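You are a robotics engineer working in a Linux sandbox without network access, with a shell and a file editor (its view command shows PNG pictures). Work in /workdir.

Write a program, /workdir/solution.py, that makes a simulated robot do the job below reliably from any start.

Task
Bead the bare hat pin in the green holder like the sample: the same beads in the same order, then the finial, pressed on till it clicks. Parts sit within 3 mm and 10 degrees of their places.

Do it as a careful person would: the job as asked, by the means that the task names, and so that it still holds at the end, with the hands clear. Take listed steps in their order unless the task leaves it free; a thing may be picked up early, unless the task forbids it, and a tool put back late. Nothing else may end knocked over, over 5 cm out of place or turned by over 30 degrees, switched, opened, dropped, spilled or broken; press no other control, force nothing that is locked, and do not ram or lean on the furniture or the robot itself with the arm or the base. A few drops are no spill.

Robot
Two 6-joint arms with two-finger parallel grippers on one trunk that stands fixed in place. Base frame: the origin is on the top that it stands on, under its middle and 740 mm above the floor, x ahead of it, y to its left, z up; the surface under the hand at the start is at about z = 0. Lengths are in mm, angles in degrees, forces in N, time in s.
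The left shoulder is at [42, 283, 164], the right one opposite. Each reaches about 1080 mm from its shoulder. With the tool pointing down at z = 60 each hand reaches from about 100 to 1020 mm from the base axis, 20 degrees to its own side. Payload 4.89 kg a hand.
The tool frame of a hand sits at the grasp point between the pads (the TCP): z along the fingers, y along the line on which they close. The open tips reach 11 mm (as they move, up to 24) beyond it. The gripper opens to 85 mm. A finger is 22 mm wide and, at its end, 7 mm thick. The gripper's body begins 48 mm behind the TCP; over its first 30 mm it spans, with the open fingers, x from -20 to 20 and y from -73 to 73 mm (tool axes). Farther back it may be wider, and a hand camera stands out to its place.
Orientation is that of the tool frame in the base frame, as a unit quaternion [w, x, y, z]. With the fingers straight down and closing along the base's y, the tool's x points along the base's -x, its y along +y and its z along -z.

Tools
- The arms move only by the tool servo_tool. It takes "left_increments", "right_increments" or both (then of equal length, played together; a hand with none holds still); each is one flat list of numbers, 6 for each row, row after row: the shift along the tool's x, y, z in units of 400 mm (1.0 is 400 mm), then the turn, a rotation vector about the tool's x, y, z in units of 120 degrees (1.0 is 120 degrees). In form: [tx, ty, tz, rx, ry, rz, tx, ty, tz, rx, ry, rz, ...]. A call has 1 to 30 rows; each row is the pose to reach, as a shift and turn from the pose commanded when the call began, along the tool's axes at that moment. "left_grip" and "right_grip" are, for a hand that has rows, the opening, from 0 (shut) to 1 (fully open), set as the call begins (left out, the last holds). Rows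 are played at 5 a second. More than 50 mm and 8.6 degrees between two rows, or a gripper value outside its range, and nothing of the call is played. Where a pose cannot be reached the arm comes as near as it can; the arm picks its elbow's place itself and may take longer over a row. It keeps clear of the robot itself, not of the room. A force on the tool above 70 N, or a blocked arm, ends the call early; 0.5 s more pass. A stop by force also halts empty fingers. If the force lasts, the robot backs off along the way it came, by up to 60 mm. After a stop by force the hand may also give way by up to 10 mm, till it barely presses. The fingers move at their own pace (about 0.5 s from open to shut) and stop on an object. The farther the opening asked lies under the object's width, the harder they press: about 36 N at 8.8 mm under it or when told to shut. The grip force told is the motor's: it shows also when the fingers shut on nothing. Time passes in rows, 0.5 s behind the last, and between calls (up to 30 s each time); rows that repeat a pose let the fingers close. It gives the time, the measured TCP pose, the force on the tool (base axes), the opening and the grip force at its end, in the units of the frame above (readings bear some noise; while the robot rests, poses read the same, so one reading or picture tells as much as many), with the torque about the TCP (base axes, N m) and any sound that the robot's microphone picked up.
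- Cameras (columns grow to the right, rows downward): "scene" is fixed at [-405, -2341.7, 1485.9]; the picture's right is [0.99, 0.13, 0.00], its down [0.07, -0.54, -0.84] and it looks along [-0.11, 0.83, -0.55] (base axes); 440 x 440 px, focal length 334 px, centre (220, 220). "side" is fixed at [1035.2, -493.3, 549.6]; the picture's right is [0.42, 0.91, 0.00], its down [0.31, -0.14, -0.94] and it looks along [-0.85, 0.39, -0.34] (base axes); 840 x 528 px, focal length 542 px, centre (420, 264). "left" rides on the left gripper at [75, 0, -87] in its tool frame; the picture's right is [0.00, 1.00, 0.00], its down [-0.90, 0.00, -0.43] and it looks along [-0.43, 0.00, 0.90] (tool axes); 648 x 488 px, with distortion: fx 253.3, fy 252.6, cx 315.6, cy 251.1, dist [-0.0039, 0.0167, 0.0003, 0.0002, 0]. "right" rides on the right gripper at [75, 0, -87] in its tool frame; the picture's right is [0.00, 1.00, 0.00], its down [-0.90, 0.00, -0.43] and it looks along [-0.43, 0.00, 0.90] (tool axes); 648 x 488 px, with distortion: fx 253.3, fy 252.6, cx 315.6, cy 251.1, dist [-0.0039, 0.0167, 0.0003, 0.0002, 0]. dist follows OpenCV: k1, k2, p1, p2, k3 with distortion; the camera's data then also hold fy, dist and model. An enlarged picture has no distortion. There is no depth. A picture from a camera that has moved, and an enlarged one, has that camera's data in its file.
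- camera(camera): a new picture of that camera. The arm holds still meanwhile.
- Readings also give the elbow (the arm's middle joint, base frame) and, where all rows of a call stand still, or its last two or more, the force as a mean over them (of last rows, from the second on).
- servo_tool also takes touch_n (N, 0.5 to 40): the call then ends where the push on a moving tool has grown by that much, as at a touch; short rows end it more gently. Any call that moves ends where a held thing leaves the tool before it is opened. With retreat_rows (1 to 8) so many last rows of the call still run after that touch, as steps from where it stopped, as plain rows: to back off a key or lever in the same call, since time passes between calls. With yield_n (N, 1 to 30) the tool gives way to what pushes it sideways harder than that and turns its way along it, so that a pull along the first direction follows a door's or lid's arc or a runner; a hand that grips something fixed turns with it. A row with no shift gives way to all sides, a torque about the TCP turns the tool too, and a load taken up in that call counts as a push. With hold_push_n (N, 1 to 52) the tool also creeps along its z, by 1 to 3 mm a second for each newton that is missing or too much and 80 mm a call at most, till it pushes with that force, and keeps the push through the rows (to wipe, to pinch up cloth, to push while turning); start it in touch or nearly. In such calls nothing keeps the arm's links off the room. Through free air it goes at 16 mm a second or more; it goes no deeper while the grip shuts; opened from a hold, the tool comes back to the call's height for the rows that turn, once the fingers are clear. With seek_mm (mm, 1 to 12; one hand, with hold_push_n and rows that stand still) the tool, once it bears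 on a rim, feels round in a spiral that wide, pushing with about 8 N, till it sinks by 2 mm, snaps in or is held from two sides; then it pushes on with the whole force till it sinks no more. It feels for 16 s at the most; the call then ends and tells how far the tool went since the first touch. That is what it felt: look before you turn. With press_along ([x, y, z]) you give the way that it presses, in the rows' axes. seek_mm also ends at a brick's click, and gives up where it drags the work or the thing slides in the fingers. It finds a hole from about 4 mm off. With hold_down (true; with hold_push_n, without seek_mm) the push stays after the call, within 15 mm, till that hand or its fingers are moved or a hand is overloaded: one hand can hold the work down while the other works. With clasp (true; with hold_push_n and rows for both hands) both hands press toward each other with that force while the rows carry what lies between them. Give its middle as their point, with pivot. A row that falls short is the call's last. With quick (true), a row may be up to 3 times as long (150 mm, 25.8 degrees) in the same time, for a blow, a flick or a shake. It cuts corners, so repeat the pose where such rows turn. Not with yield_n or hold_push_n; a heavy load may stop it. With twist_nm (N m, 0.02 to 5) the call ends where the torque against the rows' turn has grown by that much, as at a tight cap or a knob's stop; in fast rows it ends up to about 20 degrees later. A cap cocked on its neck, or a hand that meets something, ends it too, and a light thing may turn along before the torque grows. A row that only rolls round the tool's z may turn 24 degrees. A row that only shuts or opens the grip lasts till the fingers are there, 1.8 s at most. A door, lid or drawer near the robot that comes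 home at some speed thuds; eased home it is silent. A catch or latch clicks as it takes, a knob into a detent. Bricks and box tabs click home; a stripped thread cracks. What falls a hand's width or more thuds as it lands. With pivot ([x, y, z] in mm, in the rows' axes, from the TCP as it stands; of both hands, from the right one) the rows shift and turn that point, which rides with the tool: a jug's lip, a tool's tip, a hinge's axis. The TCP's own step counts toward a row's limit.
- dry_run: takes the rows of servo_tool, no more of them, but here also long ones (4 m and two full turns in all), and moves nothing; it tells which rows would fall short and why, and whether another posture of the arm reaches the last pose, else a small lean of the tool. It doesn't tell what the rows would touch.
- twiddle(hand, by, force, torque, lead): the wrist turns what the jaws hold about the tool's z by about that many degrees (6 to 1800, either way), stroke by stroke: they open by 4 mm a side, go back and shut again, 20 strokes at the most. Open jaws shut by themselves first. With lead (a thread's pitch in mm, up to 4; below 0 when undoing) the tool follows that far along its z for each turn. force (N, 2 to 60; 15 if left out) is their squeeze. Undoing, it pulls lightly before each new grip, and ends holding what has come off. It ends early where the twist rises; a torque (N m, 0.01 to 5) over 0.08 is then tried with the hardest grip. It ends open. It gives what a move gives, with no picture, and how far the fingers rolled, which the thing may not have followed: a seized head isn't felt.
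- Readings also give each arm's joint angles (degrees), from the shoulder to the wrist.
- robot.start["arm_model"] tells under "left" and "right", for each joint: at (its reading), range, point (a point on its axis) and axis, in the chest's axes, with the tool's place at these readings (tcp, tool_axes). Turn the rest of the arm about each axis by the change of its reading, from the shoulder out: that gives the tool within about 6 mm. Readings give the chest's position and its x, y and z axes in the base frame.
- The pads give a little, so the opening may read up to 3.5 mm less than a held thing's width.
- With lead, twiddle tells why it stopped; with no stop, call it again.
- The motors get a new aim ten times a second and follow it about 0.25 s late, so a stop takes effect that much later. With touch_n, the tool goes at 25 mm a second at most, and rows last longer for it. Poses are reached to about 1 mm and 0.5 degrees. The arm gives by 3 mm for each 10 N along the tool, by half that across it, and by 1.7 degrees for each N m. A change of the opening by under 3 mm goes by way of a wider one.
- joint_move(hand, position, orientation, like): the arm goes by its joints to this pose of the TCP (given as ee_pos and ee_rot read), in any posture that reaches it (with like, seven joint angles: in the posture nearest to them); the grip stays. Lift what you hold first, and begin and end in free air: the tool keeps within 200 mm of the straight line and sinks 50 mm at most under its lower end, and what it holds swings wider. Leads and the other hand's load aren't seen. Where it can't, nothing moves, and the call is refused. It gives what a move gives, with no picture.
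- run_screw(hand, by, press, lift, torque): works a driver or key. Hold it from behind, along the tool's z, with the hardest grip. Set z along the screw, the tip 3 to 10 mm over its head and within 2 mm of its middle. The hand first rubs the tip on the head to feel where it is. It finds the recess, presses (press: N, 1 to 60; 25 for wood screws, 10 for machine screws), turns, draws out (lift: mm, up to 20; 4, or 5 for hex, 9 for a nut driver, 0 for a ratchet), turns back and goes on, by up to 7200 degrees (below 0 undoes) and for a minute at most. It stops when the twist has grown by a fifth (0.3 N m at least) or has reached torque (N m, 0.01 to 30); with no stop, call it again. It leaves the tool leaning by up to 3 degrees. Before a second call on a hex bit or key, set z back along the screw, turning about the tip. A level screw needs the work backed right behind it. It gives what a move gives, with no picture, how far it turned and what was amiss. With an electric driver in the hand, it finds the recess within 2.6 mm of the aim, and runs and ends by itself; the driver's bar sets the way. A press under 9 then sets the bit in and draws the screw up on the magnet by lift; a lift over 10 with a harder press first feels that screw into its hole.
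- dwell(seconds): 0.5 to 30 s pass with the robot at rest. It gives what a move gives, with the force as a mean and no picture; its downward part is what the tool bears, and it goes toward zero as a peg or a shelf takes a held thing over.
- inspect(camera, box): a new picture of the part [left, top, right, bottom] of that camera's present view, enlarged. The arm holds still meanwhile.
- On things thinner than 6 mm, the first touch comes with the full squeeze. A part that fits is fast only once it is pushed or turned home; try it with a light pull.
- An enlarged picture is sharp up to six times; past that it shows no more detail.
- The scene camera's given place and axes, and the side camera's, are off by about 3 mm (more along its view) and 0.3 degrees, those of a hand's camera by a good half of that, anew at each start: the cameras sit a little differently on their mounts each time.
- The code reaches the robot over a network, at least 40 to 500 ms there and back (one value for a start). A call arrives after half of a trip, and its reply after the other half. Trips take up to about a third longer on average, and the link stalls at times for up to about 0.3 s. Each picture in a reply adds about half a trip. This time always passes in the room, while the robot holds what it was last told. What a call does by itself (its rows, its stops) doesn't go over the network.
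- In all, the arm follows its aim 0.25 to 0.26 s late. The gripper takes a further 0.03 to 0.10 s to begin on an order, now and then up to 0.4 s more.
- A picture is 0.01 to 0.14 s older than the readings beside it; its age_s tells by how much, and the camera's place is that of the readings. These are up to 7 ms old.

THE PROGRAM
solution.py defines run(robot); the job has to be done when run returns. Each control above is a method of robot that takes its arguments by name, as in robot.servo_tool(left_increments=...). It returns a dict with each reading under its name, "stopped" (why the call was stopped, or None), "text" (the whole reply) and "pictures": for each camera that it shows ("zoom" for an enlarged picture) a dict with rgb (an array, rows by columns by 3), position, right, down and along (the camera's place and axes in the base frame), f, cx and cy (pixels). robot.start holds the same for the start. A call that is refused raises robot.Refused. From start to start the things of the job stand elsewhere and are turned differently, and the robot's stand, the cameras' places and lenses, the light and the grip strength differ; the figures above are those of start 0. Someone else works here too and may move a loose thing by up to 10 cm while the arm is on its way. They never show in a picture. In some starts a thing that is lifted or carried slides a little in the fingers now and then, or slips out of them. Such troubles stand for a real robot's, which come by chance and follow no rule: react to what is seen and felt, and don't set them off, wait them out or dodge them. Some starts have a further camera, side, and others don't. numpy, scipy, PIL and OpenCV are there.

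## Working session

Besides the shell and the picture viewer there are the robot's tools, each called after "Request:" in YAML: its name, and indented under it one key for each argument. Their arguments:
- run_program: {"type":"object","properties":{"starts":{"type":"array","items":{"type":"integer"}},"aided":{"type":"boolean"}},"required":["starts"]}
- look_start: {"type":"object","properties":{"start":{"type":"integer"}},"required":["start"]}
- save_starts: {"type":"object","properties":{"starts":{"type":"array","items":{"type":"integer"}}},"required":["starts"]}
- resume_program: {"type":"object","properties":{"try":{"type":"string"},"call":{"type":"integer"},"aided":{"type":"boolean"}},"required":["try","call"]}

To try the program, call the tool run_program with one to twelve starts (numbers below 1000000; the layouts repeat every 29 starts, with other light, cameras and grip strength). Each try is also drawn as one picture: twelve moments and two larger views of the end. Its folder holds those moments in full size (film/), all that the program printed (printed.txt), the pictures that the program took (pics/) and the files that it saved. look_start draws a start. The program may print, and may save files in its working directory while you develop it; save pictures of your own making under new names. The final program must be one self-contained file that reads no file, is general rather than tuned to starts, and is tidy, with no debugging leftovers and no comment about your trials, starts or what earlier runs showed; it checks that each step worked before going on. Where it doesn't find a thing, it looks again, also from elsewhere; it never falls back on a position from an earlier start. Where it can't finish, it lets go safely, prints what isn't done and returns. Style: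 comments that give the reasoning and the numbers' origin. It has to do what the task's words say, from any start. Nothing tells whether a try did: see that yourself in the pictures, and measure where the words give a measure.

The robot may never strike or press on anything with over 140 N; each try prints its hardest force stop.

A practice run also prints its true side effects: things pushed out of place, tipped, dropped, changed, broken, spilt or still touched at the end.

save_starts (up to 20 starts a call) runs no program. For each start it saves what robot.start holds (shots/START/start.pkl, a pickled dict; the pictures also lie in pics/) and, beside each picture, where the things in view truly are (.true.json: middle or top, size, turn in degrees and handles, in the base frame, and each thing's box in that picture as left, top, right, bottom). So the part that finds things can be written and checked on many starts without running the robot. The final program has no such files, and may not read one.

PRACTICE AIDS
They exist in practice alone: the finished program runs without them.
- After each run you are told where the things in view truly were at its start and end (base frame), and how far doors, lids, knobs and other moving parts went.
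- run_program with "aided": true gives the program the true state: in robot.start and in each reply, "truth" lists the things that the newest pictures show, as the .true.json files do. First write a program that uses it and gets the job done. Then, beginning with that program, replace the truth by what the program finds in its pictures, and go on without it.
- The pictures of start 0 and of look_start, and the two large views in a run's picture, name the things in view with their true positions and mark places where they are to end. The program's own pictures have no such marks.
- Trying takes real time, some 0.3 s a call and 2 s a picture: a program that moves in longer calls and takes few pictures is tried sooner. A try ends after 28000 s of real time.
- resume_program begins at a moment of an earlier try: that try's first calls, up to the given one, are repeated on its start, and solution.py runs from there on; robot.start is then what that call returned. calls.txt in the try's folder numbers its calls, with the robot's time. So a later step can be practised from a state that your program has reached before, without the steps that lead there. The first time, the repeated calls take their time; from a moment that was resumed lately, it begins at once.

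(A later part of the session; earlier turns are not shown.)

```bash
cd /workdir; cat dev/p4_room.py dev/p5_grasp.py
```

```text
# ---------------------------------------------------------------------------------------------
# The bench: what stands on it, and finding that in pictures from above
# ---------------------------------------------------------------------------------------------

# The workplace is the bench between and ahead of the arms. What lies beyond it is not looked at
# and is kept clear of: trays beside the arms, tall displays farther out and ahead.
WORKPLACE = Box((290, -15, 0), 0, (720, 900, 100))
BEYOND = ([Box((150, y, 22), 0, (700, 800, 45)) for y in (-868, 868)]
          + [Box((700, y, 165), 0, (700, 800, 330)) for y in (-900, 900)] + [Box((1040, 0, 165), 0, (600, 1200, 330))])
PITCH = 2.0
GRID = np.stack(np.meshgrid(np.arange(-80, 700, PITCH), np.arange(-500, 460, PITCH), [0.0], indexing='ij'), -1)[:, :, 0]

# Size and colour of the holder's green plate, a grey bead board and the sample's wooden foot.
PLATE = ((90, 60, 8), ((110, 200), (0.15, 0.7)))
BOARD = ((170, 120, 10), (ANY_HUE, (0, 0.25), (0.25, 1)))
FOOT = ((110, 60, 40), ((28, 52), (0.25, 0.72), (0.4, 1)))


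def fit_slab(slab, views):
    """A box on the table, moved and turned onto its edges in the pictures."""
    shape = Shape(box_edges(2 * slab.half, np.zeros(3), 4.0))
    near = [view for view in views if view.inside(view.project(slab.centre), -30)]
    x = refine(lambda x: [(shape, slab.centre + [x[0], x[1], 0], turn(UP, slab.yaw + x[2]), view) for view in near],
               (4, 4, 3), (6, 4, 3, 2)) if near else np.zeros(3)
    return Box(slab.centre + [x[0], x[1], 0], slab.yaw + x[2], 2 * slab.half)


def find_slabs(views, size, colour):
    """The boxes of this size and colour that stand on the table, the surest first. Laid on the
    plane of their tops, all pictures agree about their rims."""
    edges, inside, seen = 0, 0, 0.2
    for view in views:
        pixels = view.project(GRID + size[2] * UP)
        flat = sample_at(cv2.GaussianBlur(view.rgb, (0, 0), 1), pixels)
        here = view.inside(pixels, 4).astype(np.float32)
        edges, inside, seen = edges + edge_maps(flat) ** 2 * here, inside + tinted(flat, *colour) * here, seen + here
    edges, inside = blurred(edges / seen, 1.0), inside / seen
    reach = math.ceil(math.hypot(*size[:2]) / 2 / PITCH) + 1
    about = PITCH * np.stack(np.mgrid[-reach:reach + 1, -reach:reach + 1], -1)
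    yaws, scores = np.arange(0.0, 180, 4), []
    for yaw in yaws:
        axes = turn(UP, yaw)[:2, :2]
        beyond = np.abs(about @ axes) - np.divide(size[:2], 2)
        layers = [(edges[normal_bin(axes[::-1, k])], (np.abs(beyond[..., k]) <= PITCH / 2) & (beyond[..., 1 - k] < 0))
                  for k in (0, 1)] + [(inside, beyond.max(-1) < 0)]
        ends, sides, filled = (np.maximum(cv2.filter2D(layer, -1, (mask / mask.sum()).astype(np.float32)), 0)
                               for layer, mask in layers)
        scores.append(np.sqrt(ends * sides) * filled)
    best, best_yaw, found = np.max(scores, 0), yaws[np.argmax(scores, 0)], []
    while best.max() > 0.18:        # a real one scores 0.3 to 0.75, wood grain and stains up to 0.12
        k = np.unravel_index(best.argmax(), best.shape)
        found.append(fit_slab(Box(GRID[k] + size[2] / 2 * UP, best_yaw[k], size), views))
        note('   slab', size, found[-1].centre, round(found[-1].yaw), round(best[k], 2))  #DBG
        best[found[-1].distance(GRID) < size[1] / 2 - 10] = 0
    return [slab for slab in found if WORKPLACE.distance(slab.centre * [1, 1, 0]) < 0]


def with_card(foot, view):
    """The sample's foot, turned so that its y points back to the card. None if the picture
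    shows no card on it: the corner of a wooden tray looks much like the foot."""
    card, fits = Shape(box_edges(np.array([80, 1, 190]), np.array([0, 26, 115]), 4.0)), []
    for yaw in (foot.yaw, foot.yaw + 180):
        def pose(x):
            return foot.centre + x[:3], turn(UP, yaw + x[3])

        x = refine(lambda x: [(card, *pose(x), view)], (4, 4, 3, 3), (10, 7, 5, 3, 2))
        _, lengths, support = edge_support(card, *pose(x), view, 1.5)
        fits.append((lengths @ support / lengths.sum(), Box(foot.centre, yaw, 2 * foot.half)))
    note('   card', foot.centre, [(round(s, 2), round(b.yaw)) for s, b in fits])  #DBG
    share, foot = max(fits, key=lambda fit: fit[0])
    return foot if share > 0.5 else None


class Room:
    """What is known of the bench."""

    def __init__(self, arms):
        self.bases = [arm.foot for arm in arms]
        self.plate = self.foot = self.tip = None
        self.boards, self.parts, self.stack = [], [], []

    def on_pin(self, z):
        return np.r_[self.tip[:2], z + self.tip[2] - TIP]

    def stack_top(self):
        return STOPPER + sum(kind.height for kind in self.stack)

    def pin(self):
        """The holder's post, and the pin with what is on it."""
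        tops = STOPPER + np.cumsum([kind.height for kind in self.stack])
        return ([Drum(self.tip, 10, 81), Drum(self.tip, 7, STOPPER), Drum(self.tip, 1.5, self.tip[2])]
                + [Drum(self.tip, kind.profile[:, 0].max(), self.on_pin(z)[2] + (0 if kind.bead else 2))
                   for kind, z in zip(self.stack, tops)])

    def sample(self):
        """Its foot, its pin, and its card: 80 wide, 230 high and 26 behind the pin."""
        foot = self.foot
        return [foot, Drum(foot.centre, 12, 206), Box(foot.centre + foot.R @ [0, 26, 95], foot.yaw, (82, 6, 232))]

    def tall(self):
        return MAST + self.bases + self.pin() + self.sample()

    def bolts(self, height=15):
        return [Drum(self.plate.centre + self.plate.R @ [x, 0, 0], 7.5, height) for x in (-32, 32)]

    def solids(self):
        if self.tip is None:        # nothing on the workplace is higher than the sample's card
            return MAST + BEYOND + [Box((450, 0, 120), 0, (560, 440, 240)), Box((550, 0, 120), 0, (460, 1000, 240))]
        solids = MAST + BEYOND + self.pin() + self.sample() + [self.plate] + self.bolts()
        for board in self.boards:   # five pegs stand on it; allow for them either way round
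            pegs = itertools.product((-56, -28, 0, 28, 56), (-30, 30), [0])
            solids += [board] + [Drum(board.centre + board.R @ peg, 2, 17) for peg in pegs]
        return solids + self.parts

    def ground(self, point):
        """The height of what a part at this place rests on."""
        return max([0.0] + [slab.high[2] for slab in [self.plate] + self.boards
                            if slab.distance(np.r_[point[:2], 1]) < 0])

    def part_at(self, point):
        return next((part for part in self.parts if np.linalg.norm(part.centre - point) < 11), None)

    def clear(self, point):
        self.parts = [part for part in self.parts if np.linalg.norm(part.centre - point) >= 11]

    def put(self, part):
        """Note a part, in place of what was taken to be there."""
        self.clear(part.centre)
        self.parts.append(part)


def ring_fit(kind, guess, views):
    """The part near the guess whose outline is most nearly closed in pictures from afar, and how
    closed: the geometric mean of its edges, by which a board's sharp corner loses to a faint ring."""
    offsets, windows = shift_search(kind.radius, guess, views, 8.0, 1.5, lambda maps: np.log(maps + 0.02))
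    best = (-np.inf, None)
    for R in kind.rough_attitudes:
        scores = 0
        for patch, shifts, row, column in windows:
            _, pixels, normals, lengths = kind.shape.seen(guess, R, patch, creases=False)
            scores = scores + shift_sums(shifts, pixels, normals, lengths / lengths.sum())[row, column] / len(views)
        scores[guess[2] + offsets[:, 2] + (kind.corners @ R[2]).min() < -2.5] = -99     # sunk in the table
        if scores.max() > best[0]:
            best = (scores.max(), Part(kind, guess + offsets[scores.argmax()], R))
    return math.exp(best[0]), best[1]


def spot(kind, views, room, taken):
    """Likely places of such parts in pictures from afar, as (score, part), best first."""
    guesses = []
    for view in views:
        if view.blobs is None:      # where edges of all directions gather, unlike along grain or a rim
            view.blobs = np.exp(np.log(blurred(edge_maps(view.rgb), 6.0) + 0.01).mean(0))
        chance = view.blobs * cv2.GaussianBlur(tinted(view.rgb, *kind.colour), (0, 0), 4) ** 2
        for row, column in np.argwhere((chance == cv2.dilate(chance, np.ones((13, 13)))) & (chance > 0.015)):
            point = view.at_height((column, row), 19.0)       # the ray meets a part on a board first
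            point = point if room.ground(point) else view.at_height((column, row), 9.0)
            if WORKPLACE.distance(point) < 0:
                guesses.append((chance[row, column], point, view))
    tall = room.tall()
    taken = tall + room.bolts(40) + taken
    found, tried = [], []
    for _, point, view in sorted(guesses, key=lambda guess: -guess[0]):
        if len(tried) == (80 if kind is FINIAL else 20):
            break
        if any(np.linalg.norm(point - other) < 7 for other in tried) or clearance(point[None, None], 0, taken)[0] < 2:
            continue
        free = in_sight([v.position for v in views], point, tall)
        near = [v for v, ok in zip(views, free) if ok and (v is view or v.inside(v.project(point), 16))]
        if view in near:
            tried.append(point)
            score, part = ring_fit(kind, point, near[:4])
            if clearance(part.centre[None, None], 0, taken)[0] > 3:
                found.append((score * np.mean([part.colour_share(v) for v in near]), part))
    found.sort(key=lambda f: -f[0])
    return [f for k, f in enumerate(found) if all(np.linalg.norm(f[1].centre - g[1].centre) > 12 for g in found[:k])]


# ---------------------------------------------------------------------------------------------
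# Choosing how to hold a part, and how to bring it over the pin
# ---------------------------------------------------------------------------------------------

APPROACH = 45.0     # the hand comes in straight over this much, along its fingers
LIFT = 8.0          # and first lifts a part by this much: a peg is 6 mm long

Grasp = collections.namedtuple('Grasp', 'cost p R opening width')


class Load:
    """A part in the fingers: its middle (with a covariance) and its attitude in the tool frame."""

    def __init__(self, kind, middle, attitude, grasp):
        self.kind, self.middle, self.attitude, self.grasp = kind, middle, attitude, grasp
        self.doubt = np.diag([0.3, 0.2, 0.3]) ** 2

    def correct(self, rows, miss, spreads):
        step, self.doubt = weigh_in(self.doubt, rows, miss, spreads)
        self.middle = self.middle + step

    def hole(self):
        """The way along its hole that is to point up on the pin; a bead can go on either way."""
        axis = self.attitude[:, 2]
        return -axis if self.kind.bead and axis @ [0.5, 0, -0.87] < 0 else axis


def grasp_options(part, to_thread):
    """Poses of the hand about a part, as arrays in the order of Grasp's fields. To be threaded,
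    it must be held across its hole."""
    kind, axis = part.kind, part.R[:, 2]
    sides = []      # the line on which the fingers close, the part's width there, and a cost
    if kind.flats:
        sides += [(y, kind.width, 0) for y in turn(axis, np.arange(0.0, 360, 360 / kind.flats)) @ part.R[:, 0]]
    if kind.flats in (0, 12):       # twelve flats are nearly round
        level = part.R[:, 0] if axis[2] > 0.99 else unit(np.cross(UP, axis))
        sides += [(y, kind.width, 0.8 if kind.flats else 0) for y in turn(axis, np.arange(0.0, 360, 15)) @ level]
    if kind.bead and not to_thread:
        sides += [(axis, kind.height, 0), (-axis, kind.height, 0)]
    sides = [side for side in sides if abs(side[0][2]) < 0.65]
    if not sides:
        return None
    # The pads are 22 wide. A leaning hand, or one beside something, grips near their corner.
    k, lean, off_middle, depth, spare = (grid.ravel() for grid in np.meshgrid(
        range(len(sides)), (0.0, -15, 15, -30, 30, -42, 42, -52, 52, -62, 62),
        (0.0, -3, 3, -5.5, 5.5, -7.5, 7.5, -8.7, 8.7), (2.0, 2.8, 3.7, 4.7, 5.7, 6.7, 7.7), (10.0, 4.0)))
    y, width, cost = (np.array(column)[k] for column in zip(*sides))
    R = Rotation.from_rotvec(np.radians(lean)[:, None] * y)
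    z = R.apply(unit(y[:, 2:] * y - UP))
    R = np.stack([np.cross(y, z), y, z], -1)
    reach = np.array([fingertip(side[1]) for side in sides])[k] - depth
    p = part.centre + kind.waist * axis - off_middle[:, None] * R[..., 0] - reach[:, None] * z
    inset = np.minimum(depth, 11 - np.abs(off_middle))
    cost = (cost + 0.12 * np.maximum(7 - inset, 0) ** 1.5 + 0.02 * np.abs(off_middle) + 0.008 * np.abs(lean)
            + 2 * np.abs(y[:, 2]) + 0.7 * (spare < 5))
    if not kind.flats:      # a round part touches each pad at one point, which must be well on it
        cost[inset < 2.7] = np.inf
    if to_thread:
        # Over the pin, the hand leans by the angle between the hole and its fingers. The camera
        # should then be on top, where it looks along the hole rather than across it.
        over = np.degrees(np.arctan2(R[..., 0] @ axis, -z @ axis))
        over = (over + 60) % 180 - 60 if kind.bead else over
        cost = np.where((over > -46) & (over < 96), cost + 0.005 * np.abs(over - 10) + 0.02 * np.maximum(-over, 0), np.inf)
    return cost, p, R, width + spare, width


def plan_grasps(arm, part, solids, to_thread):
    """Grasps in which the arm touches nothing else on its way in and out, best first."""
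    options = grasp_options(part, to_thread)
    if options is None:
        return
    cost, p, R, opening, width = options
    floor = max(part.centre[2] + (part.kind.corners @ part.R[2]).min(), 0.0)
    close = [solid for solid in solids if solid.distance(part.centre) < 70]
    beside = [solid for solid in close if solid.high[2] > floor + 2]
    # The fingertips alone rule out most. They keep 1 mm from all things, and more where they can.
    for wide, shut in set(zip(opening, width)):
        balls = np.vstack([hand_balls(w)[hand_balls(w)[:, 2] > 8] for w in (wide, shut)])
        k = np.flatnonzero((opening == wide) & (width == shut) & np.isfinite(cost))
        low = (p[k, 2:] + R[k, 2] @ balls[:, :3].T - balls[:, 3]).min(1) < floor + 1.0
        cost[k[low]], k = np.inf, k[~low]
        centres = p[k, None] + balls[:, :3] @ R[k].transpose(0, 2, 1)
        gap = clearance(centres, balls[:, 3], beside, 6.0)
        cost[k] = np.where(gap < 1.0, np.inf, cost[k] + 0.03 * (6 - gap) ** 2)
    q = arm.chain.inverse(p, R)
    cost += 0.002 * np.nan_to_num(np.abs(q - arm.q).max(1), nan=np.inf, posinf=np.inf)
    order = np.argsort(cost)[:np.isfinite(cost).sum()]
    # Per heading of the hand a few will do, as the rest of the arm cares little for the others.
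    tries = collections.Counter()
    way = [(0, 0), (5, 0), (12, 0), (25, 0), (APPROACH, 0), (0, LIFT), (20, LIFT), (APPROACH, LIFT)]
    for k in order:
        tries[R[k].tobytes()] += 1
        if tries[R[k].tobytes()] > 4:
            continue
        places = [p[k] - back * R[k][:, 2] + up * UP for back, up in way]
        if arm.pose_gaps(places, R[k], opening[k], solids).min() > 0.7:
            yield Grasp(cost[k], p[k], R[k], opening[k], width[k])


def plan_threading(arm, room, load, solids, yaws=np.arange(-180.0, 180, 15)):
    """Orientations of the tool that set its load's hole upright over the pin, best first, each
    with the lowest height to which it can bring the load's middle."""
    kind, middle = load.kind, load.middle
    level = upright_to(TOOL_DOWN @ load.hole()).T @ TOOL_DOWN
    seat = (room.stack_top() + 1.0 if kind.bead else FINIAL_SEAT - 0.5) + kind.height / 2
    heights = np.r_[np.arange(TIP + kind.height / 2 + 24, seat, -4.0), seat]
    plans = []
    for R in turn(UP, yaws) @ level:
        places = [room.on_pin(z) - R @ middle for z in heights]
        gaps = arm.pose_gaps(places, R, kind.width + 10, solids)
        reached = np.cumprod(gaps > 1.5).astype(bool)
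        lowest = heights[reached][-1] if reached.any() else np.inf
        # A bead that is 10 mm down the pin slides the rest of the way by itself.
        if lowest <= (max(seat, TIP - 10 + kind.height / 2) if kind.bead else seat):
            q = arm.chain.inverse(places[0], R)[0]
            room_above = arm.pose_gaps(places[0] + 20 * UP, R, kind.width + 10, solids)[0]
            plans.append((0.03 * (lowest - seat) + 0.1 * max(25 - room_above, 0) + 0.004 * np.abs(q - arm.q).max()
                          + 0.01 * max(abs(q[5]) - 130, 0), R, lowest))
    return [plan[1:] for plan in sorted(plans, key=lambda plan: plan[0])]


def standoff(arm, room, load, R, solids):
    """The nearest place of the tool over the pin from which the camera sees its tip beside the
    held part, between or ahead of the fingers."""
    kind, middle, ahead = load.kind, load.middle, unit(np.cross(R[:, 1], UP))
    steps = sorted(itertools.product((10, 16, 22, 28, 35), (0, -8, 8, -16, 16, -24, 24)), key=lambda s: s[0] + abs(s[1]))
    for up, aside in steps:
        centre = room.tip + (kind.height / 2 + up) * UP + aside * ahead
        p = centre - R @ middle
        eye = arm.camera_at(p, R).position
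        hidden = np.linalg.norm(np.cross(centre - eye, unit(room.tip - eye))) < kind.radius + 3
        if not hidden and arm.pose_gaps(p, R, kind.width, solids)[0] > 5:
            return p
    return None
```

```bash
cd /workdir; sed -n 1,330p dev/p6_job.py
```

```text
# ---------------------------------------------------------------------------------------------
# The job
# ---------------------------------------------------------------------------------------------

# The idle arm stands folded up and faces back, which turns its shoulder away from the workplace.
PARKED = np.array([-160.0, 0, 35, 35, 90, 0])


class Job:
    def __init__(self, robot):
        self.arms = [Arm(robot, 'right'), Arm(robot, 'left')]
        self.room = Room(self.arms)
        self.order = None       # the sample's beads, from the bottom up
        self.leads = []         # parts that pictures from afar suggest, each with its score
        self.rejected = []      # leads that a closer look did not bear out
        self.load = None
        self.failed = []        # grasps that did not work

    # -- Moving and looking ---------------------------------------------------------------------

    def other(self, arm):
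        return self.arms[arm is self.arms[0]]

    def solids(self, arm=None):
        """What the working arm has to keep clear of, or another arm once it is the working one."""
        other = self.other(arm or self.arm)
        return self.room.solids() + other.solids(PARKED if other is self.arm else other.q)

    def travel(self, p, R):
        ball = np.r_[self.load.middle, self.load.kind.radius] if self.load else None
        return self.arm.travel(p, R, self.solids(), ball)

    def park(self):
        (p,), (R,) = self.arm.chain.forward(PARKED)
        if np.linalg.norm(self.arm.p - p) > 5 and not self.travel(p, R):
            raise Trouble(f'the {self.arm.side} arm has no free way to stand back')

    def use(self, arm):
        """Make this the working arm."""
        if arm is not self.arm:
            self.park()
            self.arm = arm
            self.room.tip = self.room.tip if arm.tip is None else arm.tip
        if arm.tip is None and self.room.tip is not None:
            self.calibrate()

    def viewpoints(self, arm, point, directions, distances, hiders):
        """Poses of an arm that show a point from one of these directions, the handiest first."""
        grid = list(itertools.product(np.reshape(directions, (-1, 3)), distances))
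        eyes = point + np.array([direction * distance for direction, distance in grid])
        eyes = eyes[in_sight(eyes, point, hiders + self.other(arm).solids(PARKED))]
        R = np.concatenate([tool_axes(np.arange(-180.0, 180, 20), lean) for lean in (-25.0, 0.0, 20.0, 40.0)])
        d = np.einsum('ei,rij->erj', point - eyes, R @ CAMERA_AXES)
        # In the upper middle of the picture, which the fingers leave free.
        e, r = np.nonzero((np.abs(d[..., 0]) < 0.45 * d[..., 2]) & (d[..., 1] > -0.6 * d[..., 2]) & (d[..., 1] < 0))
        p, R = eyes[e] - R[r] @ CAMERA_AT, R[r]
        q = arm.chain.inverse(p, R)
        cost = np.abs(q - arm.q).max(1) + 0.5 * np.linalg.norm(eyes[e] - point, axis=1)
        order, solids = np.argsort(cost)[:np.isfinite(cost).sum()], self.solids(arm)
        for first in range(0, len(order), 100):
            k = order[first:first + 100]
            yield from ((p[i], R[i]) for i in k[arm.gaps(q[k], arm.width, solids) > 20])

    def view(self, point, radius, directions, distances, hiders=None):
        """A picture of what lies about a point, from one of these directions; None if there is none."""
        hiders = self.room.tall() if hiders is None else hiders
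        for p, R in itertools.islice(self.viewpoints(self.arm, point, directions, distances, hiders), 0, 12, 3):
            if self.travel(p, R):
                return self.arm.look(point, radius)
        return None

    # -- Getting to know the bench --------------------------------------------------------------

    def overview(self, shift=0.0):
        """Eight pictures of the workplace, from four stations well above the sample's card."""
        views, R = [], tool_axes(0.0)
        mirror = 1 if self.arm.side == 'right' else -1
        for x, y, ahead, across in ((450, -190, 0, (-320, 30)), (165, -190, -20, (-320, 30)),
                                    (165, 70, -20, (220, -180)), (450, 70, 0, (220, -180))):
            eye = np.array([x + shift, mirror * y + shift, 440.0])
            if self.travel(eye - R @ CAMERA_AT, R):
                views += [self.arm.look(np.array([x + ahead, mirror * v, 0.0]), 200) for v in across]
        return views

    def find_sample(self, views):
        """The sample's foot, once a further picture from high up shows the card on it."""
        for foot in find_slabs(views, *FOOT)[:3]:
            for side in (90, 270):
                directions = heading(foot.yaw + side + np.array([0.0, -25, 25]), 25)
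                view = self.view(foot.centre + 100 * UP, 140, directions, (380, 440), [])
                sample = view and with_card(foot, view)
                if sample:
                    return sample, view
        return None, None

    def survey(self):
        """Find the holder, the sample, the boards and the loose parts."""
        room, views = self.room, []
        for arm, shift in itertools.product(self.arms, (0.0, 60.0)):
            self.arm = self.other(arm)
            self.use(arm)
            views = self.overview(shift) + (views if shift else [])
            plates = find_slabs(views, *PLATE) if views else []
            room.foot, view = self.find_sample(views) if plates else (None, None)
            if room.foot:
                break
        else:
            raise Trouble('the green holder and the sample were not both found')
        room.plate, room.boards = plates[0], find_slabs(views, *BOARD)
        room.tip = np.r_[room.plate.centre[:2], TIP]
        self.calibrate()
        views = [view.remounted(self.arm.mount) for view in views + [view]]
        room.plate, room.foot, *room.boards = (fit_slab(slab, views) for slab in [room.plate, room.foot] + room.boards)
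        self.take_stock(views[:-1], BEADS + [FINIAL])

    def calibrate(self):
        """A camera sits up to 4 mm from where the robot says, and a hole has 0.7 mm to spare. So
        look at the pin's tip from all sides, and solve for both the tip and the camera's seat."""
        arm, room, sights = self.arm, self.room, []
        # Yaw and lean of the hand, the tip's place in the picture (as tangents) and its distance.
        stations = ((100, 0, 0, 0, 165), (50, 35, 0, -0.6, 130), (20, 10, 0, -0.1, 300), (0, 0, 0, 0, 165),
                    (-30, 0, 0.55, -0.2, 150), (-70, 10, -0.55, -0.3, 150), (-110, 0, 0, 0, 165), (-150, 20, 0, -0.3, 165))
        for extra in (0, 25):
            for yaw, lean, right, down, distance in stations:
                R = tool_axes(yaw + extra + np.array([0.0, -15, 15, -30, 30, -50, 50]), float(lean))
                p = room.tip - R @ (CAMERA_AT + CAMERA_AXES @ unit([right, down, 1]) * (distance + extra))
                free = (arm.pose_gaps(p, R, arm.width, self.solids()) > 18) & in_sight(p + R @ CAMERA_AT, room.tip, room.sample())
                if free.any() and self.travel(p[free][0], R[free][0]):
                    view = arm.look(room.tip, 20)
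                    seen, share = find_tip(view, room.tip, 10.0)
                    note('   tip', yaw, seen - room.tip, round(share, 2))  #DBG
                    if share > 0.55:
                        sights.append((view, view.project(seen)))
            x, agreeing = fit_sights(sights, room.tip)
            if agreeing >= 6:
                arm.mount, arm.tip = x[:6], room.tip + x[6:]
                room.tip = arm.tip
                return
        raise Trouble(f"the {arm.side} camera could not make out the pin's tip")

    def take_stock(self, views, kinds):
        """Note where parts of these kinds seem to lie. Where two kinds claim one place, the
        better score stands in the room, but the other is still worth a closer look."""
        room, claims = self.room, []
        for kind in kinds:
            beads = [part for part in room.parts if part.kind.bead and part.measured]
            beads += [part for score, part in claims if score > 0.45]
            found = spot(kind, views, room, [] if kind.bead else beads)
            claims += [(score, part) for score, part in found[:5] if score > 0.1]
            note('   spot', kind.name, [(round(float(s), 2), p.centre.round().tolist()) for s, p in found[:3]])  #DBG
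        claims.sort(key=lambda claim: -claim[0])
        for k, (score, part) in enumerate(claims):
            outbid = any(other.kind.bead and np.linalg.norm(part.centre - other.centre) < 11 for _, other in claims[:k])
            part.score = score / 2 if outbid else score
            if not outbid and score > (0.4 if part.kind.bead else 0.33) and room.part_at(part.centre) is None:
                room.put(part)
            self.leads = [part] + [old for old in self.leads if not part.repeats(old)]

    def read_sample(self):
        """The sample's beads from the bottom up, as two pictures from different sides agree."""
        foot, readings = self.room.foot, []
        for side, slant in ((-20, 58), (20, 58), (0, 45), (-45, 55), (45, 55), (0, 68)):
            view = self.view(np.r_[foot.centre[:2], 140], 65, heading(foot.yaw - 90 + side + np.array([0, -8, 8]), slant),
                             (190, 240, 290, 340), self.room.pin() + MAST)
            if view is None:
                continue
            beads, z = [], STOPPER
            while (kind := bead_on_pin(view, np.r_[foot.centre[:2], z])) is not None:
                beads.append(kind)
                z += kind.height
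            note('sample', [kind.name for kind in beads])  #DBG
            # The beads fill the pin up to the finial; a shorter reading needs a third picture.
            if beads and readings.count(beads) >= (1 if z > FINIAL_SEAT - 10 else 2):
                return beads
            readings.append(beads)
        raise Trouble("the sample's beads could not be read")

    # -- Finding a part -------------------------------------------------------------------------

    def come_back_to(self, part):
        """Make a part that is known to lie here the first lead of its kind."""
        self.room.put(part)
        self.leads.append(part)
        self.rejected = [lead for lead in self.rejected if not part.repeats(lead)]

    def measure(self, lead):
        """Close pictures of a place from several sides. Notes the part there and returns it, or
        None if it is not of the lead's kind."""
        kind, guess, views, part = lead.kind, lead.centre, [], None
        directions = np.vstack([heading(np.arange(0.0, 360, 20), slant) for slant in (12, 32, 45, 58)])
        # A part of the right kind shows 0.5 to 0.9 of its edges, a lookalike up to 0.45. The fewer
        # the pictures, the easier they are to fit; one alone tells no distance.
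        for needed, hopeless in ((1.0, 0.38), (0.62, 0.42), (0.54, 0.44), (0.5, 0.46), (0.48, 1.0)):
            # From straight above, the finial mirrors the bench and has hardly an outline.
            fresh = directions[directions[:, 2] < (0.9 if kind is FINIAL or not views else 1)]
            apart = np.min([angle(fresh, view.position - guess) for view in views] + [np.full(len(fresh), 90)], 0)
            view = next(filter(None, (self.view(guess, 28, fresh[apart > least], (180, 230, 290, 360))
                                      for least in (55, 35, 18) if (apart > least).any())), None)
            if view is None:
                break
            views.append(view)
            fitted, edges, rim, colour = locate(kind, guess, views, 10.0)
            note('   measure', kind.name, len(views), fitted.centre, round(angle(fitted.R[:, 2], UP)), np.round([edges, rim, colour], 2))  #DBG
            if edges > needed and colour > 0.33 and (rim > 0.5 or not kind.bead):
                part = fitted
            if part or edges < hopeless or colour < 0.15:
                break
        if part is None:
            self.rejected.append(lead)
            if lead in self.room.parts and views and (colour < 0.15 if kind.bead else edges < 0.38):
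                self.room.clear(guess)
            return None
        if abs(part.R[2, 2] if kind.bead else max(part.R[2, 2], 0)) > 0.99:     # under 8 degrees: it stands on its end
            part.R = turn(UP, math.degrees(math.atan2(part.R[1, 0], part.R[0, 0])))
        self.room.put(part)
        return part

    def handiest_arm(self, lead):
        """The arm with the best grasp for a part standing there; changing arms counts against it."""
        centre = np.r_[lead.centre[:2], self.room.ground(lead.centre) + lead.kind.height / 2]
        standing = Part(lead.kind, centre, np.eye(3))

        def cost(arm):
            solids = [solid for solid in self.solids(arm) if not isinstance(solid, Part)]
            grasp = next(plan_grasps(arm, standing, solids, False), None)
            return (grasp.cost if grasp else 9) + (0 if arm is self.arm else 1.5)

        return min(self.arms, key=cost)

    def search(self, near, round_):
        """New pictures: first about the place where a part was last seen, then of the whole
        workplace, with each arm, and at last at a slant, to see under and behind things."""
        if round_ > 1:
            self.use(self.other(self.arm))
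        if round_ == 0:
            middle = np.r_[np.clip(near[:2], WORKPLACE.low[:2], WORKPLACE.high[:2]), 0]
            views = [self.view(middle, 170, heading(azimuth + np.arange(-60.0, 61, 30), 25), (380, 440), [])
                     for azimuth in (180, 300, 60)]
        elif round_ < 3:
            views = self.overview(25.0 * round_)
        else:
            directions = heading(120 * round_ + np.arange(-60.0, 61, 30), 30)
            views = [self.view(np.array([x, y * way, 0.0]), 170, directions, (380, 440), [])
                     for x, way in ((70, 1), (290, -1), (510, 1)) for y in (-330, -110, 110, 330)]
        return [view for view in views if view]

    def find(self, kind, near):
        """A part of this kind, measured. near is where one was last seen, if it has gone astray."""
        for round_ in range(7):
            # Faint leads, and those that came to nothing before, get their turn in later rounds.
            leads = [lead for lead in self.leads if lead.kind is kind and lead.score > (0.1 if round_ > 1 else 0.25)
                     and sum(map(lead.repeats, self.rejected)) <= round_ // 3]
            for lead in sorted(leads, key=lambda lead: -lead.score)[:4]:
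                self.leads.remove(lead)
                if not lead.measured:
                    self.use(self.handiest_arm(lead))
                part = self.measure(lead)
                if part:
                    return part
                near = lead.centre if near is None else near
            if round_ < 6 and (round_ or near is not None):
                self.take_stock(self.search(near, round_), BEADS if kind.bead else BEADS + [FINIAL])
        raise Missing(f'no {kind.name} was found')

    # -- Handling a part ------------------------------------------------------------------------

    def grasps(self, arm, part, to_thread):
        solids = [solid for solid in self.solids(arm) if solid is not part]
        for grasp in plan_grasps(arm, part, solids, to_thread):
            if any(side == arm.side and np.linalg.norm(p - grasp.p) < 15 and np.linalg.norm(turn_between(R, grasp.R)) < 20
                   for side, p, R in self.failed):
                continue
            load = Load(part.kind, grasp.R.T @ (part.centre - grasp.p), grasp.R.T @ part.R, grasp)
            if not to_thread or plan_threading(arm, self.room, load, solids, np.arange(-180.0, 180, 45)):
                yield grasp

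    def holding(self):
        """The pads give by up to 3.5 mm; empty, the fingers would be 9 mm narrower than the part."""
        return self.load is not None and self.arm.width > self.load.grasp.width - 5

    def check_hold(self):
        if not self.holding():
            kind, self.load = self.load.kind, None
            raise Trouble(f'the {kind.name} slipped out of the fingers')

    def let_go(self, part, back, opening):
        """Leave a part where it is and draw the hand back."""
        self.arm.grip(opening)
        self.load = None
        self.come_back_to(part)
        self.arm.move(back, step=10)

    def pick(self, part, to_thread):
        """Take a measured part. False if the working arm has no way to."""
        arm, kind = self.arm, part.kind
        for grasp in itertools.islice(self.grasps(arm, part, to_thread), 6):
            back = grasp.p - APPROACH * grasp.R[:, 2]
            self.failed.append((arm.side, grasp.p, grasp.R))      # till it has worked
            arm.grip(grasp.opening)
            if self.travel(back, grasp.R) and arm.reaches([(grasp.p, grasp.R)]):
                break
        else:
            return False
        note('grasp', arm.side, kind.name, round(grasp.cost, 2), 'z', grasp.R[:, 2], 'y', grasp.R[:, 1], 'at', grasp.R.T @ (part.centre - grasp.p), round(grasp.opening, 1))  #DBG
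        # One more look, from this very posture: the part may have been moved meanwhile.
        patch = aimed(arm.look(part.centre, 20), part.centre, kind.radius + 6, 6.0)
        shift = np.r_[refine(lambda x: [(kind.shape, part.centre + [*x, 0], part.R, patch)], (2, 2), (2, 1.4, 1, 0.6, 0.4)), 0]
        seen = Part(kind, part.centre + shift, part.R, measured=True)
        note('   confirm', shift, np.round(seen.edge_shares(patch, 0.35)[:2], 2), round(seen.colour_share(patch), 2))  #DBG
        if seen.edge_shares(patch, 0.35)[0] < 0.42 or seen.colour_share(patch) < 0.25:
            self.room.clear(part.centre)
            raise Trouble(f'the {kind.name} is no longer where it was')
        p = grasp.p + shift
        if not arm.feel(p, 4.0):
            if np.linalg.norm(arm.p - p) > 2.0:
                arm.move(back, step=10)
                raise Trouble(f'the hand met something on its way to the {kind.name}')
            arm.move(arm.aim[0] + 0.8 * UP)     # a fingertip is on the bench: free it to close
        arm.grip(grasp.width - 9)
        note('   gripped', arm.width, arm.p - p, arm.force)  #DBG
        if abs(arm.width - grasp.width + 1) > 3:
            self.let_go(part, back, grasp.opening)
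            raise Trouble(f'the fingers did not close on the {kind.name} as they should')
        # The pads have pushed it to the middle between them.
        self.load = Load(kind, arm.R.T @ (seen.centre - arm.p) * [1, 0, 1], arm.R.T @ part.R, grasp)
        self.room.clear(part.centre)
        self.failed.pop()
```

```bash
cd /workdir; sed -n '331,$p' dev/p6_job.py; cat dev/p00_dbg.py
```

```text
        arm.feel(arm.aim[0] + LIFT * UP, 10.0)
        # A bead that is wedged on a peg takes the board along, by 1.5 N. Let go, it can settle.
        if self.room.ground(part.centre) and arm.bears() > 0.6:
            arm.feel(p, 4.0)
            self.let_go(part, back, grasp.opening)
            raise Trouble(f'the {kind.name} is stuck on its board')
        arm.move(back + LIFT * UP, step=15)
        self.check_hold()
        return True

    def put_down(self):
        """Set the held part down as it lay, on the nearest spot with room all round."""
        arm, load = self.arm, self.load
        kind, grasp = load.kind, load.grasp
        spots = GRID[::10, ::10].reshape(-1, 3)
        spots = spots[(spots[:, 0] > 150) & (spots[:, 0] < 560) & (np.abs(spots[:, 1]) < 300)]
        spots = spots[clearance(spots[:, None] + 10 * UP, 0, self.solids(), 50) > 45]
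        spots = spots[np.argsort(np.linalg.norm(spots - arm.p, axis=1))[:40]]
        height = 0.3 - (kind.corners @ (grasp.R @ load.attitude)[2]).min()
        for place, yaw in itertools.product(spots + height * UP, (0.0, -45.0, 45.0, -90.0, 90.0)):
            R = turn(UP, yaw) @ grasp.R
            p = place - R @ load.middle
            way = [p + up * UP for up in (4, 15, APPROACH)]
            if arm.pose_gaps(way, R, grasp.opening, self.solids()).min() > 1 and self.travel(way[-1], R):
                self.check_hold()
                arm.feel(p - 3.0 * UP, 3.0)
                note('   put down', place, arm.p - p)  #DBG
                return self.let_go(Part(kind, place, R @ load.attitude), way[-1], grasp.opening)
        raise Trouble(f'there is no free place for the {kind.name}')

    def fetch(self, part):
        """Take a part so that it can be threaded. True if that is done; where the part lies too
        close to something, move it or its neighbour to a free place first, and return False."""
        room = self.room
        for other in [other for other in room.parts if np.linalg.norm(other.centre - part.centre) < 40]:
            if not other.measured:
                self.measure(other)
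        movable = [other for other in room.parts if other.measured and other.kind in self.order + [FINIAL]
                   and 0 < np.linalg.norm(other.centre - part.centre) < 40]
        for thing, to_thread in [(part, True), (part, False)] + [(other, False) for other in movable]:
            for arm in (self.arm, self.other(self.arm)):
                if next(self.grasps(arm, thing, to_thread), None) is None:
                    continue
                if arm is not self.arm:     # the two arms' readings differ by a millimetre or two
                    self.use(arm)
                    self.come_back_to(part)
                    return False
                if self.pick(thing, to_thread):
                    if thing is not part:
                        self.come_back_to(part)
                    if not to_thread:
                        self.put_down()
                    return to_thread
        raise Trouble(f'neither hand can get at the {part.kind.name}')

    def line_up(self):
        """Bring the held part near the pin, and see in one picture where both it and the tip are.
        Returns the tool's pose with the hole right on the tip, and how far down it may go."""
        arm, room, load = self.arm, self.room, self.load
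        kind = load.kind
        for _ in range(4):
            for R, lowest in plan_threading(arm, room, load, self.solids())[:6]:
                p = standoff(arm, room, load, R, self.solids())
                if p is not None and self.travel(p, R):
                    break
            else:
                raise Trouble(f'the {kind.name} cannot be brought over the pin as it is held')
            self.check_hold()
            view = arm.look((room.tip + p + R @ load.middle) / 2, 26)
            part, edges = in_fingers(Part(kind, arm.p + arm.R @ load.middle, arm.R @ load.attitude), arm.R[:, 1], view)
            seen, share = find_tip(view, room.tip, 3.0)
            tip = view.at_height(view.project(seen), room.tip[2]) if share > 0.6 else room.tip
            before = load.middle  #DBG
            if edges > 0.35:
                # It may have slid, most likely downward. Across the line of sight the picture is
                # good to 0.15 mm; along it only the part's size speaks, to 3.5 mm.
                load.doubt = load.doubt + np.diag([0.5, 0.2, 0.5]) ** 2 + np.outer(1.5 * R[2], 1.5 * R[2])
                rows = upright_to(unit(view.position - part.centre)).T @ arm.R
                load.correct(rows, rows @ (arm.R.T @ (part.centre - arm.p) - load.middle), (0.15, 0.15, 3.5))
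                load.attitude = arm.R.T @ part.R
            note('   in hand', load.middle - before, 'free', arm.R.T @ (part.centre - arm.p) - before, 'tilt', round(angle(R @ load.hole(), UP), 1), 'edges', round(edges, 2), 'tip', tip - room.tip, round(share, 2), 'lowest', lowest)  #DBG
            if edges > 0.35 and angle(R @ load.hole(), UP) < 3.5:      # more uses up the play of a 20 mm hole
                return tip - R @ load.middle + kind.height / 2 * (R @ load.hole()), R, TIP + kind.height / 2 - lowest
        raise Trouble(f'the {kind.name} is not clearly seen in the fingers')

    def lower(self, p, way):
        """From above p, where the held part meets the tip, down the pin. True if it went on."""
        arm, arm.clicked = self.arm, False
        entered = arm.feel(p + 7 * UP, 4.0) and arm.feel(p - 5 * UP, 4.0, 1.5)
        if self.load.kind.bead:
            if entered:
                arm.feel(p - way * UP, 4.0)
            return p[2] - arm.p[2] > 8      # from there on it slides down by itself
        # The finial clicks under 10 N. The arm gives 3 mm for each 10 N, so aim that much lower.
        for force in (10.0, 20.0):
            if not arm.clicked and p[2] - arm.p[2] > 3:
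                arm.feel(p - (way + 2 + 0.3 * force) * UP, force, 1.0)
        return arm.clicked

    def thread(self):
        """Put the held part on the pin and let go; the finial is pressed on first."""
        arm, load = self.arm, self.load
        # The tip finds a hole from 1.6 mm off (the finial's from 1.2). After three misses, feel
        # about: first toward and away from the camera, which it judges least well.
        for aside in [(0, 0)] * 3 + [(1.2, 0), (-1.2, 0), (0, 1.2), (0, -1.2), (2.4, 0), (-2.4, 0)]:
            p, R, way = self.line_up()
            across = unit(R[:, 1] * [1, 1, 0])
            p = p + aside[0] * np.cross(across, UP) + aside[1] * across
            done = self.lower(p, way)
            note('   lowered', done, arm.p - p, 'of', way, arm.force, arm.width)  #DBG
            if done:
                break
            # Where the tip stopped the part tells how high that sits in the fingers.
            load.correct(R[2:], p[2:] - arm.p[2:], [0.8])
            self.rise(max(p[2], arm.p[2]) + 8)
            self.check_hold()
        else:
            raise Trouble(f'the {load.kind.name} did not go onto the pin')
        arm.grip(load.kind.width + 10)
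        self.load = None
        self.rise(p[2] + (20 if load.kind.bead else 45))

    def rise(self, z):
        if self.arm.move(np.r_[self.arm.aim[0][:2], z], step=12):
            raise Trouble('the hand could not rise from the pin')

    def is_on(self, kind):
        """Whether a look (or up to three) shows such a part in its place on the pin."""
        room = self.room
        base = room.on_pin(room.stack_top() if kind.bead else FINIAL_SEAT)
        centre, directions = base + kind.height / 2 * UP, np.arange(0.0, 360, 20)
        for slant in (40, 55, 65):
            view = self.view(centre, 30, heading(directions, slant), (200, 250, 300), room.sample() + MAST)
            if view is None:
                continue
            if bead_on_pin(view, base) is kind if kind.bead else finial_at(view, centre):
                return True
            directions = directions[angle(heading(directions), (view.position - centre) * [1, 1, 0]) > 35]
        return False

    def add(self, kind):
        """One part onto the pin, with new tries after a mishap."""
        near, trouble = None, 'it kept getting away'
        for _ in range(8):
            at_pin = False
            try:
                part = self.find(kind, near)
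                near = part.centre
                if self.fetch(part):
                    near, at_pin = (part.centre + self.room.tip) / 2, True
                    self.thread()
            except Missing:
                raise
            except Trouble as error:
                trouble = error
                note('TROUBLE', error)  #DBG
            if self.holding():
                self.put_down()
            elif at_pin and self.is_on(kind):
                self.room.stack.append(kind)
                return
            self.load = None
        raise Trouble(f'the {kind.name} is not on the pin after eight tries ({trouble})')

    def do(self):
        self.survey()
        self.order = self.read_sample()
        for kind in self.order + [FINIAL]:
            self.add(kind)

    def finish(self):
        """Leave nothing in the hand, and stand back."""
        if self.holding():
            self.put_down()
        if self.travel(np.array([330, -60, 480]) - TOOL_DOWN @ CAMERA_AT, TOOL_DOWN): self.arm.enlarge([0, 0, 648, 488])  #DBG
        self.park()


def run(robot):
    job = Job(robot)
    for step in (job.do, job.finish):
        try:
            step()
        except (Trouble, robot.Refused) as trouble:
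            done = ', '.join(kind.name for kind in job.room.stack) or 'nothing'
            print(f'Not done: {trouble}. On the pin: {done}.')
    note('END', [kind.name for kind in job.room.stack])  #DBG
import pickle, time, numpy as np  #DBG
np.set_printoptions(precision=2, suppress=True, linewidth=200)  #DBG
KEPT, LOG = [], open('log.txt', 'w')  #DBG
def note(*a): print(f'[{len(KEPT)} {time.process_time():.0f}s]', *a, file=LOG, flush=True)  #DBG
def keep(arm, v):  #DBG
    KEPT.append(dict(side=arm.side, cam=(v.position, v.axes, v.f, *v.middle), mount=arm.mount, p=arm.p, R=arm.R, w=arm.width))  #DBG
    pickle.dump(KEPT, open('kept.pkl', 'wb'))  #DBG
```

```bash
cd /workdir; cat dev/rec.py dev/u.py dev/ed.py dev/show.py dev/fake.py dev/ev_col.py dev/mkexp.py; ls runs | tr '\n' ' '; ls shots | tr '\n' ' '
```

```text
from fake import *
import re
def runs(pat='0{14,15,21}'):
    out=[]
    for d in sorted(glob.glob('/workdir/runs/*_start*')):
        n,s=map(int,re.match(r'.*/(\d+)_start(\d+)',d).groups())
        if n in (14,15) or n>=21:
            try: K=load_kept(d,lib)
            except Exception: continue
            if len(K)>17: out.append((n,s,d,K))
    return out
def thing(s,name):
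    return [t for t in truth_of(s%29) if t['name']==name]
import pickle,numpy as np,cv2,sys,glob,json
sys.path.insert(0,'/workdir'); sys.path.insert(0,'/workdir/dev')
from mont import mont
np.set_printoptions(precision=2,suppress=True,linewidth=170)
def ld(f): return pickle.load(open(f,'rb'))
def ray(p,u,v):
    d=p['along']+p['right']*(u-p['cx'])/p['f']+p['down']*(v-p['cy'])/p.get('fy',p['f']); return d/np.linalg.norm(d)
def hit(p,u,v,n,P):
    d=ray(p,u,v);n=np.array(n,float); return p['position']+d*((np.array(P)-p['position'])@n)/(d@n)
def load_run(d,View):
    L=ld(d+'/log.pkl')
    F=sorted(glob.glob(d+'/pics/*_zoom.png')); assert len(F)==len(L['log']),(len(F),len(L['log']))
    for e,f in zip(L['log'],F):
        e['view']=View(*e['cam'],cv2.imread(f)[...,::-1].copy())
    return L
def bgr(v): return np.ascontiguousarray(v.rgb[...,::-1])

def crop(v,P,r=18,n=180,img=None):
    c=v.project(np.asarray(P,float)); k=v.scale(np.asarray(P,float))*r/(n/2)
    return cv2.warpAffine(bgr(v) if img is None else img,np.array([[k,0,c[0]-n/2*k],[0,k,c[1]-n/2*k]]),(n,n),flags=cv2.WARP_INVERSE_MAP|cv2.INTER_LINEAR)

def load_kept(d,lib):
    K=ld(d+'/kept.pkl'); F=sorted(glob.glob(d+'/pics/*_zoom.png')); assert len(F)==len(K),(len(F),len(K))
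    for e,f in zip(K,F):
        e['file']=f
    return K
def view_of(e,lib,mount=None):
    return lib.View(*e['cam'],cv2.imread(e['file'])[...,::-1].copy()).remounted(e['mount'] if mount is None else mount)
def sub(path, a, b, n=1):
    path='/workdir/dev/'+path
    s=open(path).read()
    assert s.count(a)>=1, (path, a)
    open(path,'w').write(s.replace(a,b) if n==0 else s.replace(a,b,n))
def between(path, a, b, new):
    path='/workdir/dev/'+path
    s=open(path).read()
    i=s.index(a); j=s.index(b,i+1) if b else len(s)
    open(path,'w').write(s[:i]+new+s[j:])
# show.py run idx... : montage of kept pictures (1-based as in log)
from u import *
import lib
d='/workdir/runs/'+sys.argv[1]; K=load_kept(d,lib)
ims=[]
for i in sys.argv[2:]:
    im=cv2.resize(cv2.imread(K[int(i)-1]['file']),(432,325),interpolation=cv2.INTER_AREA); cv2.putText(im,i,(5,20),0,0.7,(0,255,255),2); ims.append(im)
while len(ims)%3: ims.append(ims[0]*0)
cv2.imwrite('/tmp/m.png',np.vstack([np.hstack(ims[k:k+3]) for k in range(0,len(ims),3)]))
from u import *
import lib
from lib import Rotation
def truth_of(s):
    T={}
    for f in glob.glob(f'/workdir/shots/{s}/pics/*.true.json'):
        for t in json.load(open(f))['things']:
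            if 'size' in t: T[(t['name'],tuple(t['centre']))]=t
    return list(T.values())
class Fake:
    class Refused(Exception): pass
    def __init__(self,s,truth=None):
        self.start=ld(f'/workdir/shots/{s}/start.pkl'); self.start['truth']=truth or truth_of(s)
        self.ch={k:lib.Chain(self.start,k) for k in('left','right')}
        self.pose={k:(np.array(self.start[k+'_ee_pos']),lib.TOOL_DOWN) for k in self.ch}
        self.w={k:85. for k in self.ch}; self.rows=0; self.calls=0; self.pics=0
    def rep(self):
        r=dict(stopped=None,text='')
        for k,(p,R) in self.pose.items():
            x,y,z,w=Rotation.from_matrix(R).as_quat()
            q=self.ch[k].inverse(p,R)[0]; assert not np.isnan(q).any(),(k,p)
            r.update({k+'_ee_pos':list(p),k+'_ee_rot':[w,x,y,z],k+'_joint angles':list(np.insert(q,2,0)),k+'_grip_width':self.w[k],k+'_force':[0,0,0]})
        return r
    def servo_tool(self,**kw):
        self.calls+=1
        for k in self.ch:
            if k+'_increments' in kw:
                rows=np.reshape(kw[k+'_increments'],(-1,6)); p0,R0=self.pose[k]; self.rows+=len(rows); assert len(rows)<=30
                for r in rows:
                    p,R=p0+R0@r[:3]*400,R0@Rotation.from_rotvec(np.radians(r[3:]*120)).as_matrix()
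                    assert np.linalg.norm(p-self.pose[k][0])<=50 and np.linalg.norm(lib.turn_between(R,self.pose[k][1]))<=8.6
                    self.pose[k]=(p,R)
            if k+'_grip' in kw: self.w[k]=kw[k+'_grip']*85
        return self.rep()
    def inspect(self,camera,box):
        self.pics+=1
        p,R=self.pose[camera]; A=R@lib.CAMERA_AXES; s=648/(box[2]-box[0])
        return dict(pictures=dict(zoom=dict(position=p+R@lib.CAMERA_AT,right=A[:,0],down=A[:,1],along=A[:,2],f=253.3*s,cx=(315.6-box[0])*s,cy=(251.1-box[1])*s,rgb=np.zeros((488,648,3),np.uint8))))
    def camera(self,camera): return {}
from rec import *
from lib import *
for n,s,d,K in runs():
    V=[view_of(e,lib) for e in K[:8]]
    o=f'{n} {s}'
    for name,size,pts in (('bare hat pin',8,[(x,y) for x in(-20,20) for y in (-22,22)]),('sample hat pin',40,[(x,y) for x in(-40,40) for y in (-15,5)])):
        t=thing(s,name)[0]
        P=np.array([np.r_[t['centre'][:2],size]+turn(UP,float(t['yaw']))@[x,y,0] for x,y in pts])
        C=np.vstack([sample_at(cv2.GaussianBlur(v.rgb,(0,0),2),v.project(P))[v.inside(v.project(P),5)] for v in V if v.inside(v.project(P),5).any()])
        H=cv2.cvtColor(C[None].astype(np.float32)/255,cv2.COLOR_RGB2HSV)[0]
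        o+=f'   | h {np.percentile(H[:,0],[20,50,80]).round()} s {np.percentile(H[:,1],[20,50,80])} v {np.median(H[:,2]):.2f}'
    print(o)
# mkexp.py layout body.py : solution.py = debug lib + embedded start data + experiment (defines exp(robot, job))
import sys,pickle,base64,subprocess,numpy as np
subprocess.run(['/workdir/build.sh'])
s=pickle.load(open(f'/workdir/shots/{sys.argv[1]}/start.pkl','rb'))
keepk={'arm_model':s['arm_model'],'chest position':list(s['chest position'])}
lens={k:{j:(float(s['pictures'][k][j])) for j in('f','cx','cy')} for k in('left','right')}
src=open('/workdir/solution.py').read()
src=src[:src.index('def run(robot):')]
def plain(o):
    if isinstance(o,dict): return {k:plain(v) for k,v in o.items()}
    if isinstance(o,(list,tuple,np.ndarray)): return [plain(v) for v in o]
    if isinstance(o,np.generic): return o.item()
    return o
src+=f'''
class Wrap:
    def __init__(self, robot):
        self.r = robot
        self.start = dict({plain(keepk)!r}, **dict(robot.start))
        self.start['pictures'] = {{k: dict(v, rgb=np.zeros((488, 648, 3))) for k, v in {lens!r}.items()}}
    def __getattr__(self, k): return getattr(self.r, k)
def run(robot):
    robot = Wrap(robot)
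    exp(robot, Job(robot))
'''+open(sys.argv[2]).read()
open('/workdir/solution.py','w').write(src)
002_start1 004_start0 005_start0 006_start2 006_start6 006_start8 007_start10 007_start2 007_start8 008_start0 008_start12 008_start15 008_start17 008_start18 008_start21 008_start22 008_start24 008_start28 008_start4 008_start6 008_start7 009_start0 010_start0 011_start0 012_start0 013_start0 013_start1 013_start4 014_start0 014_start1 014_start4 015_start31 015_start32 015_start35 015_start36 015_start37 015_start39 015_start44 015_start47 015_start50 015_start51 015_start53 015_start57 016_start32 017_start32 018_start32 019_start32 020_start32 021_start60 021_start61 021_start63 021_start66 021_start67 021_start69 021_start70 021_start71 021_start73 021_start75 021_start76 021_start78 0 1 10 11 12 13 14 15 16 17 18 19 2 20 21 22 23 24 25 26 27 28 3 4 5 6 7 8 9 
```

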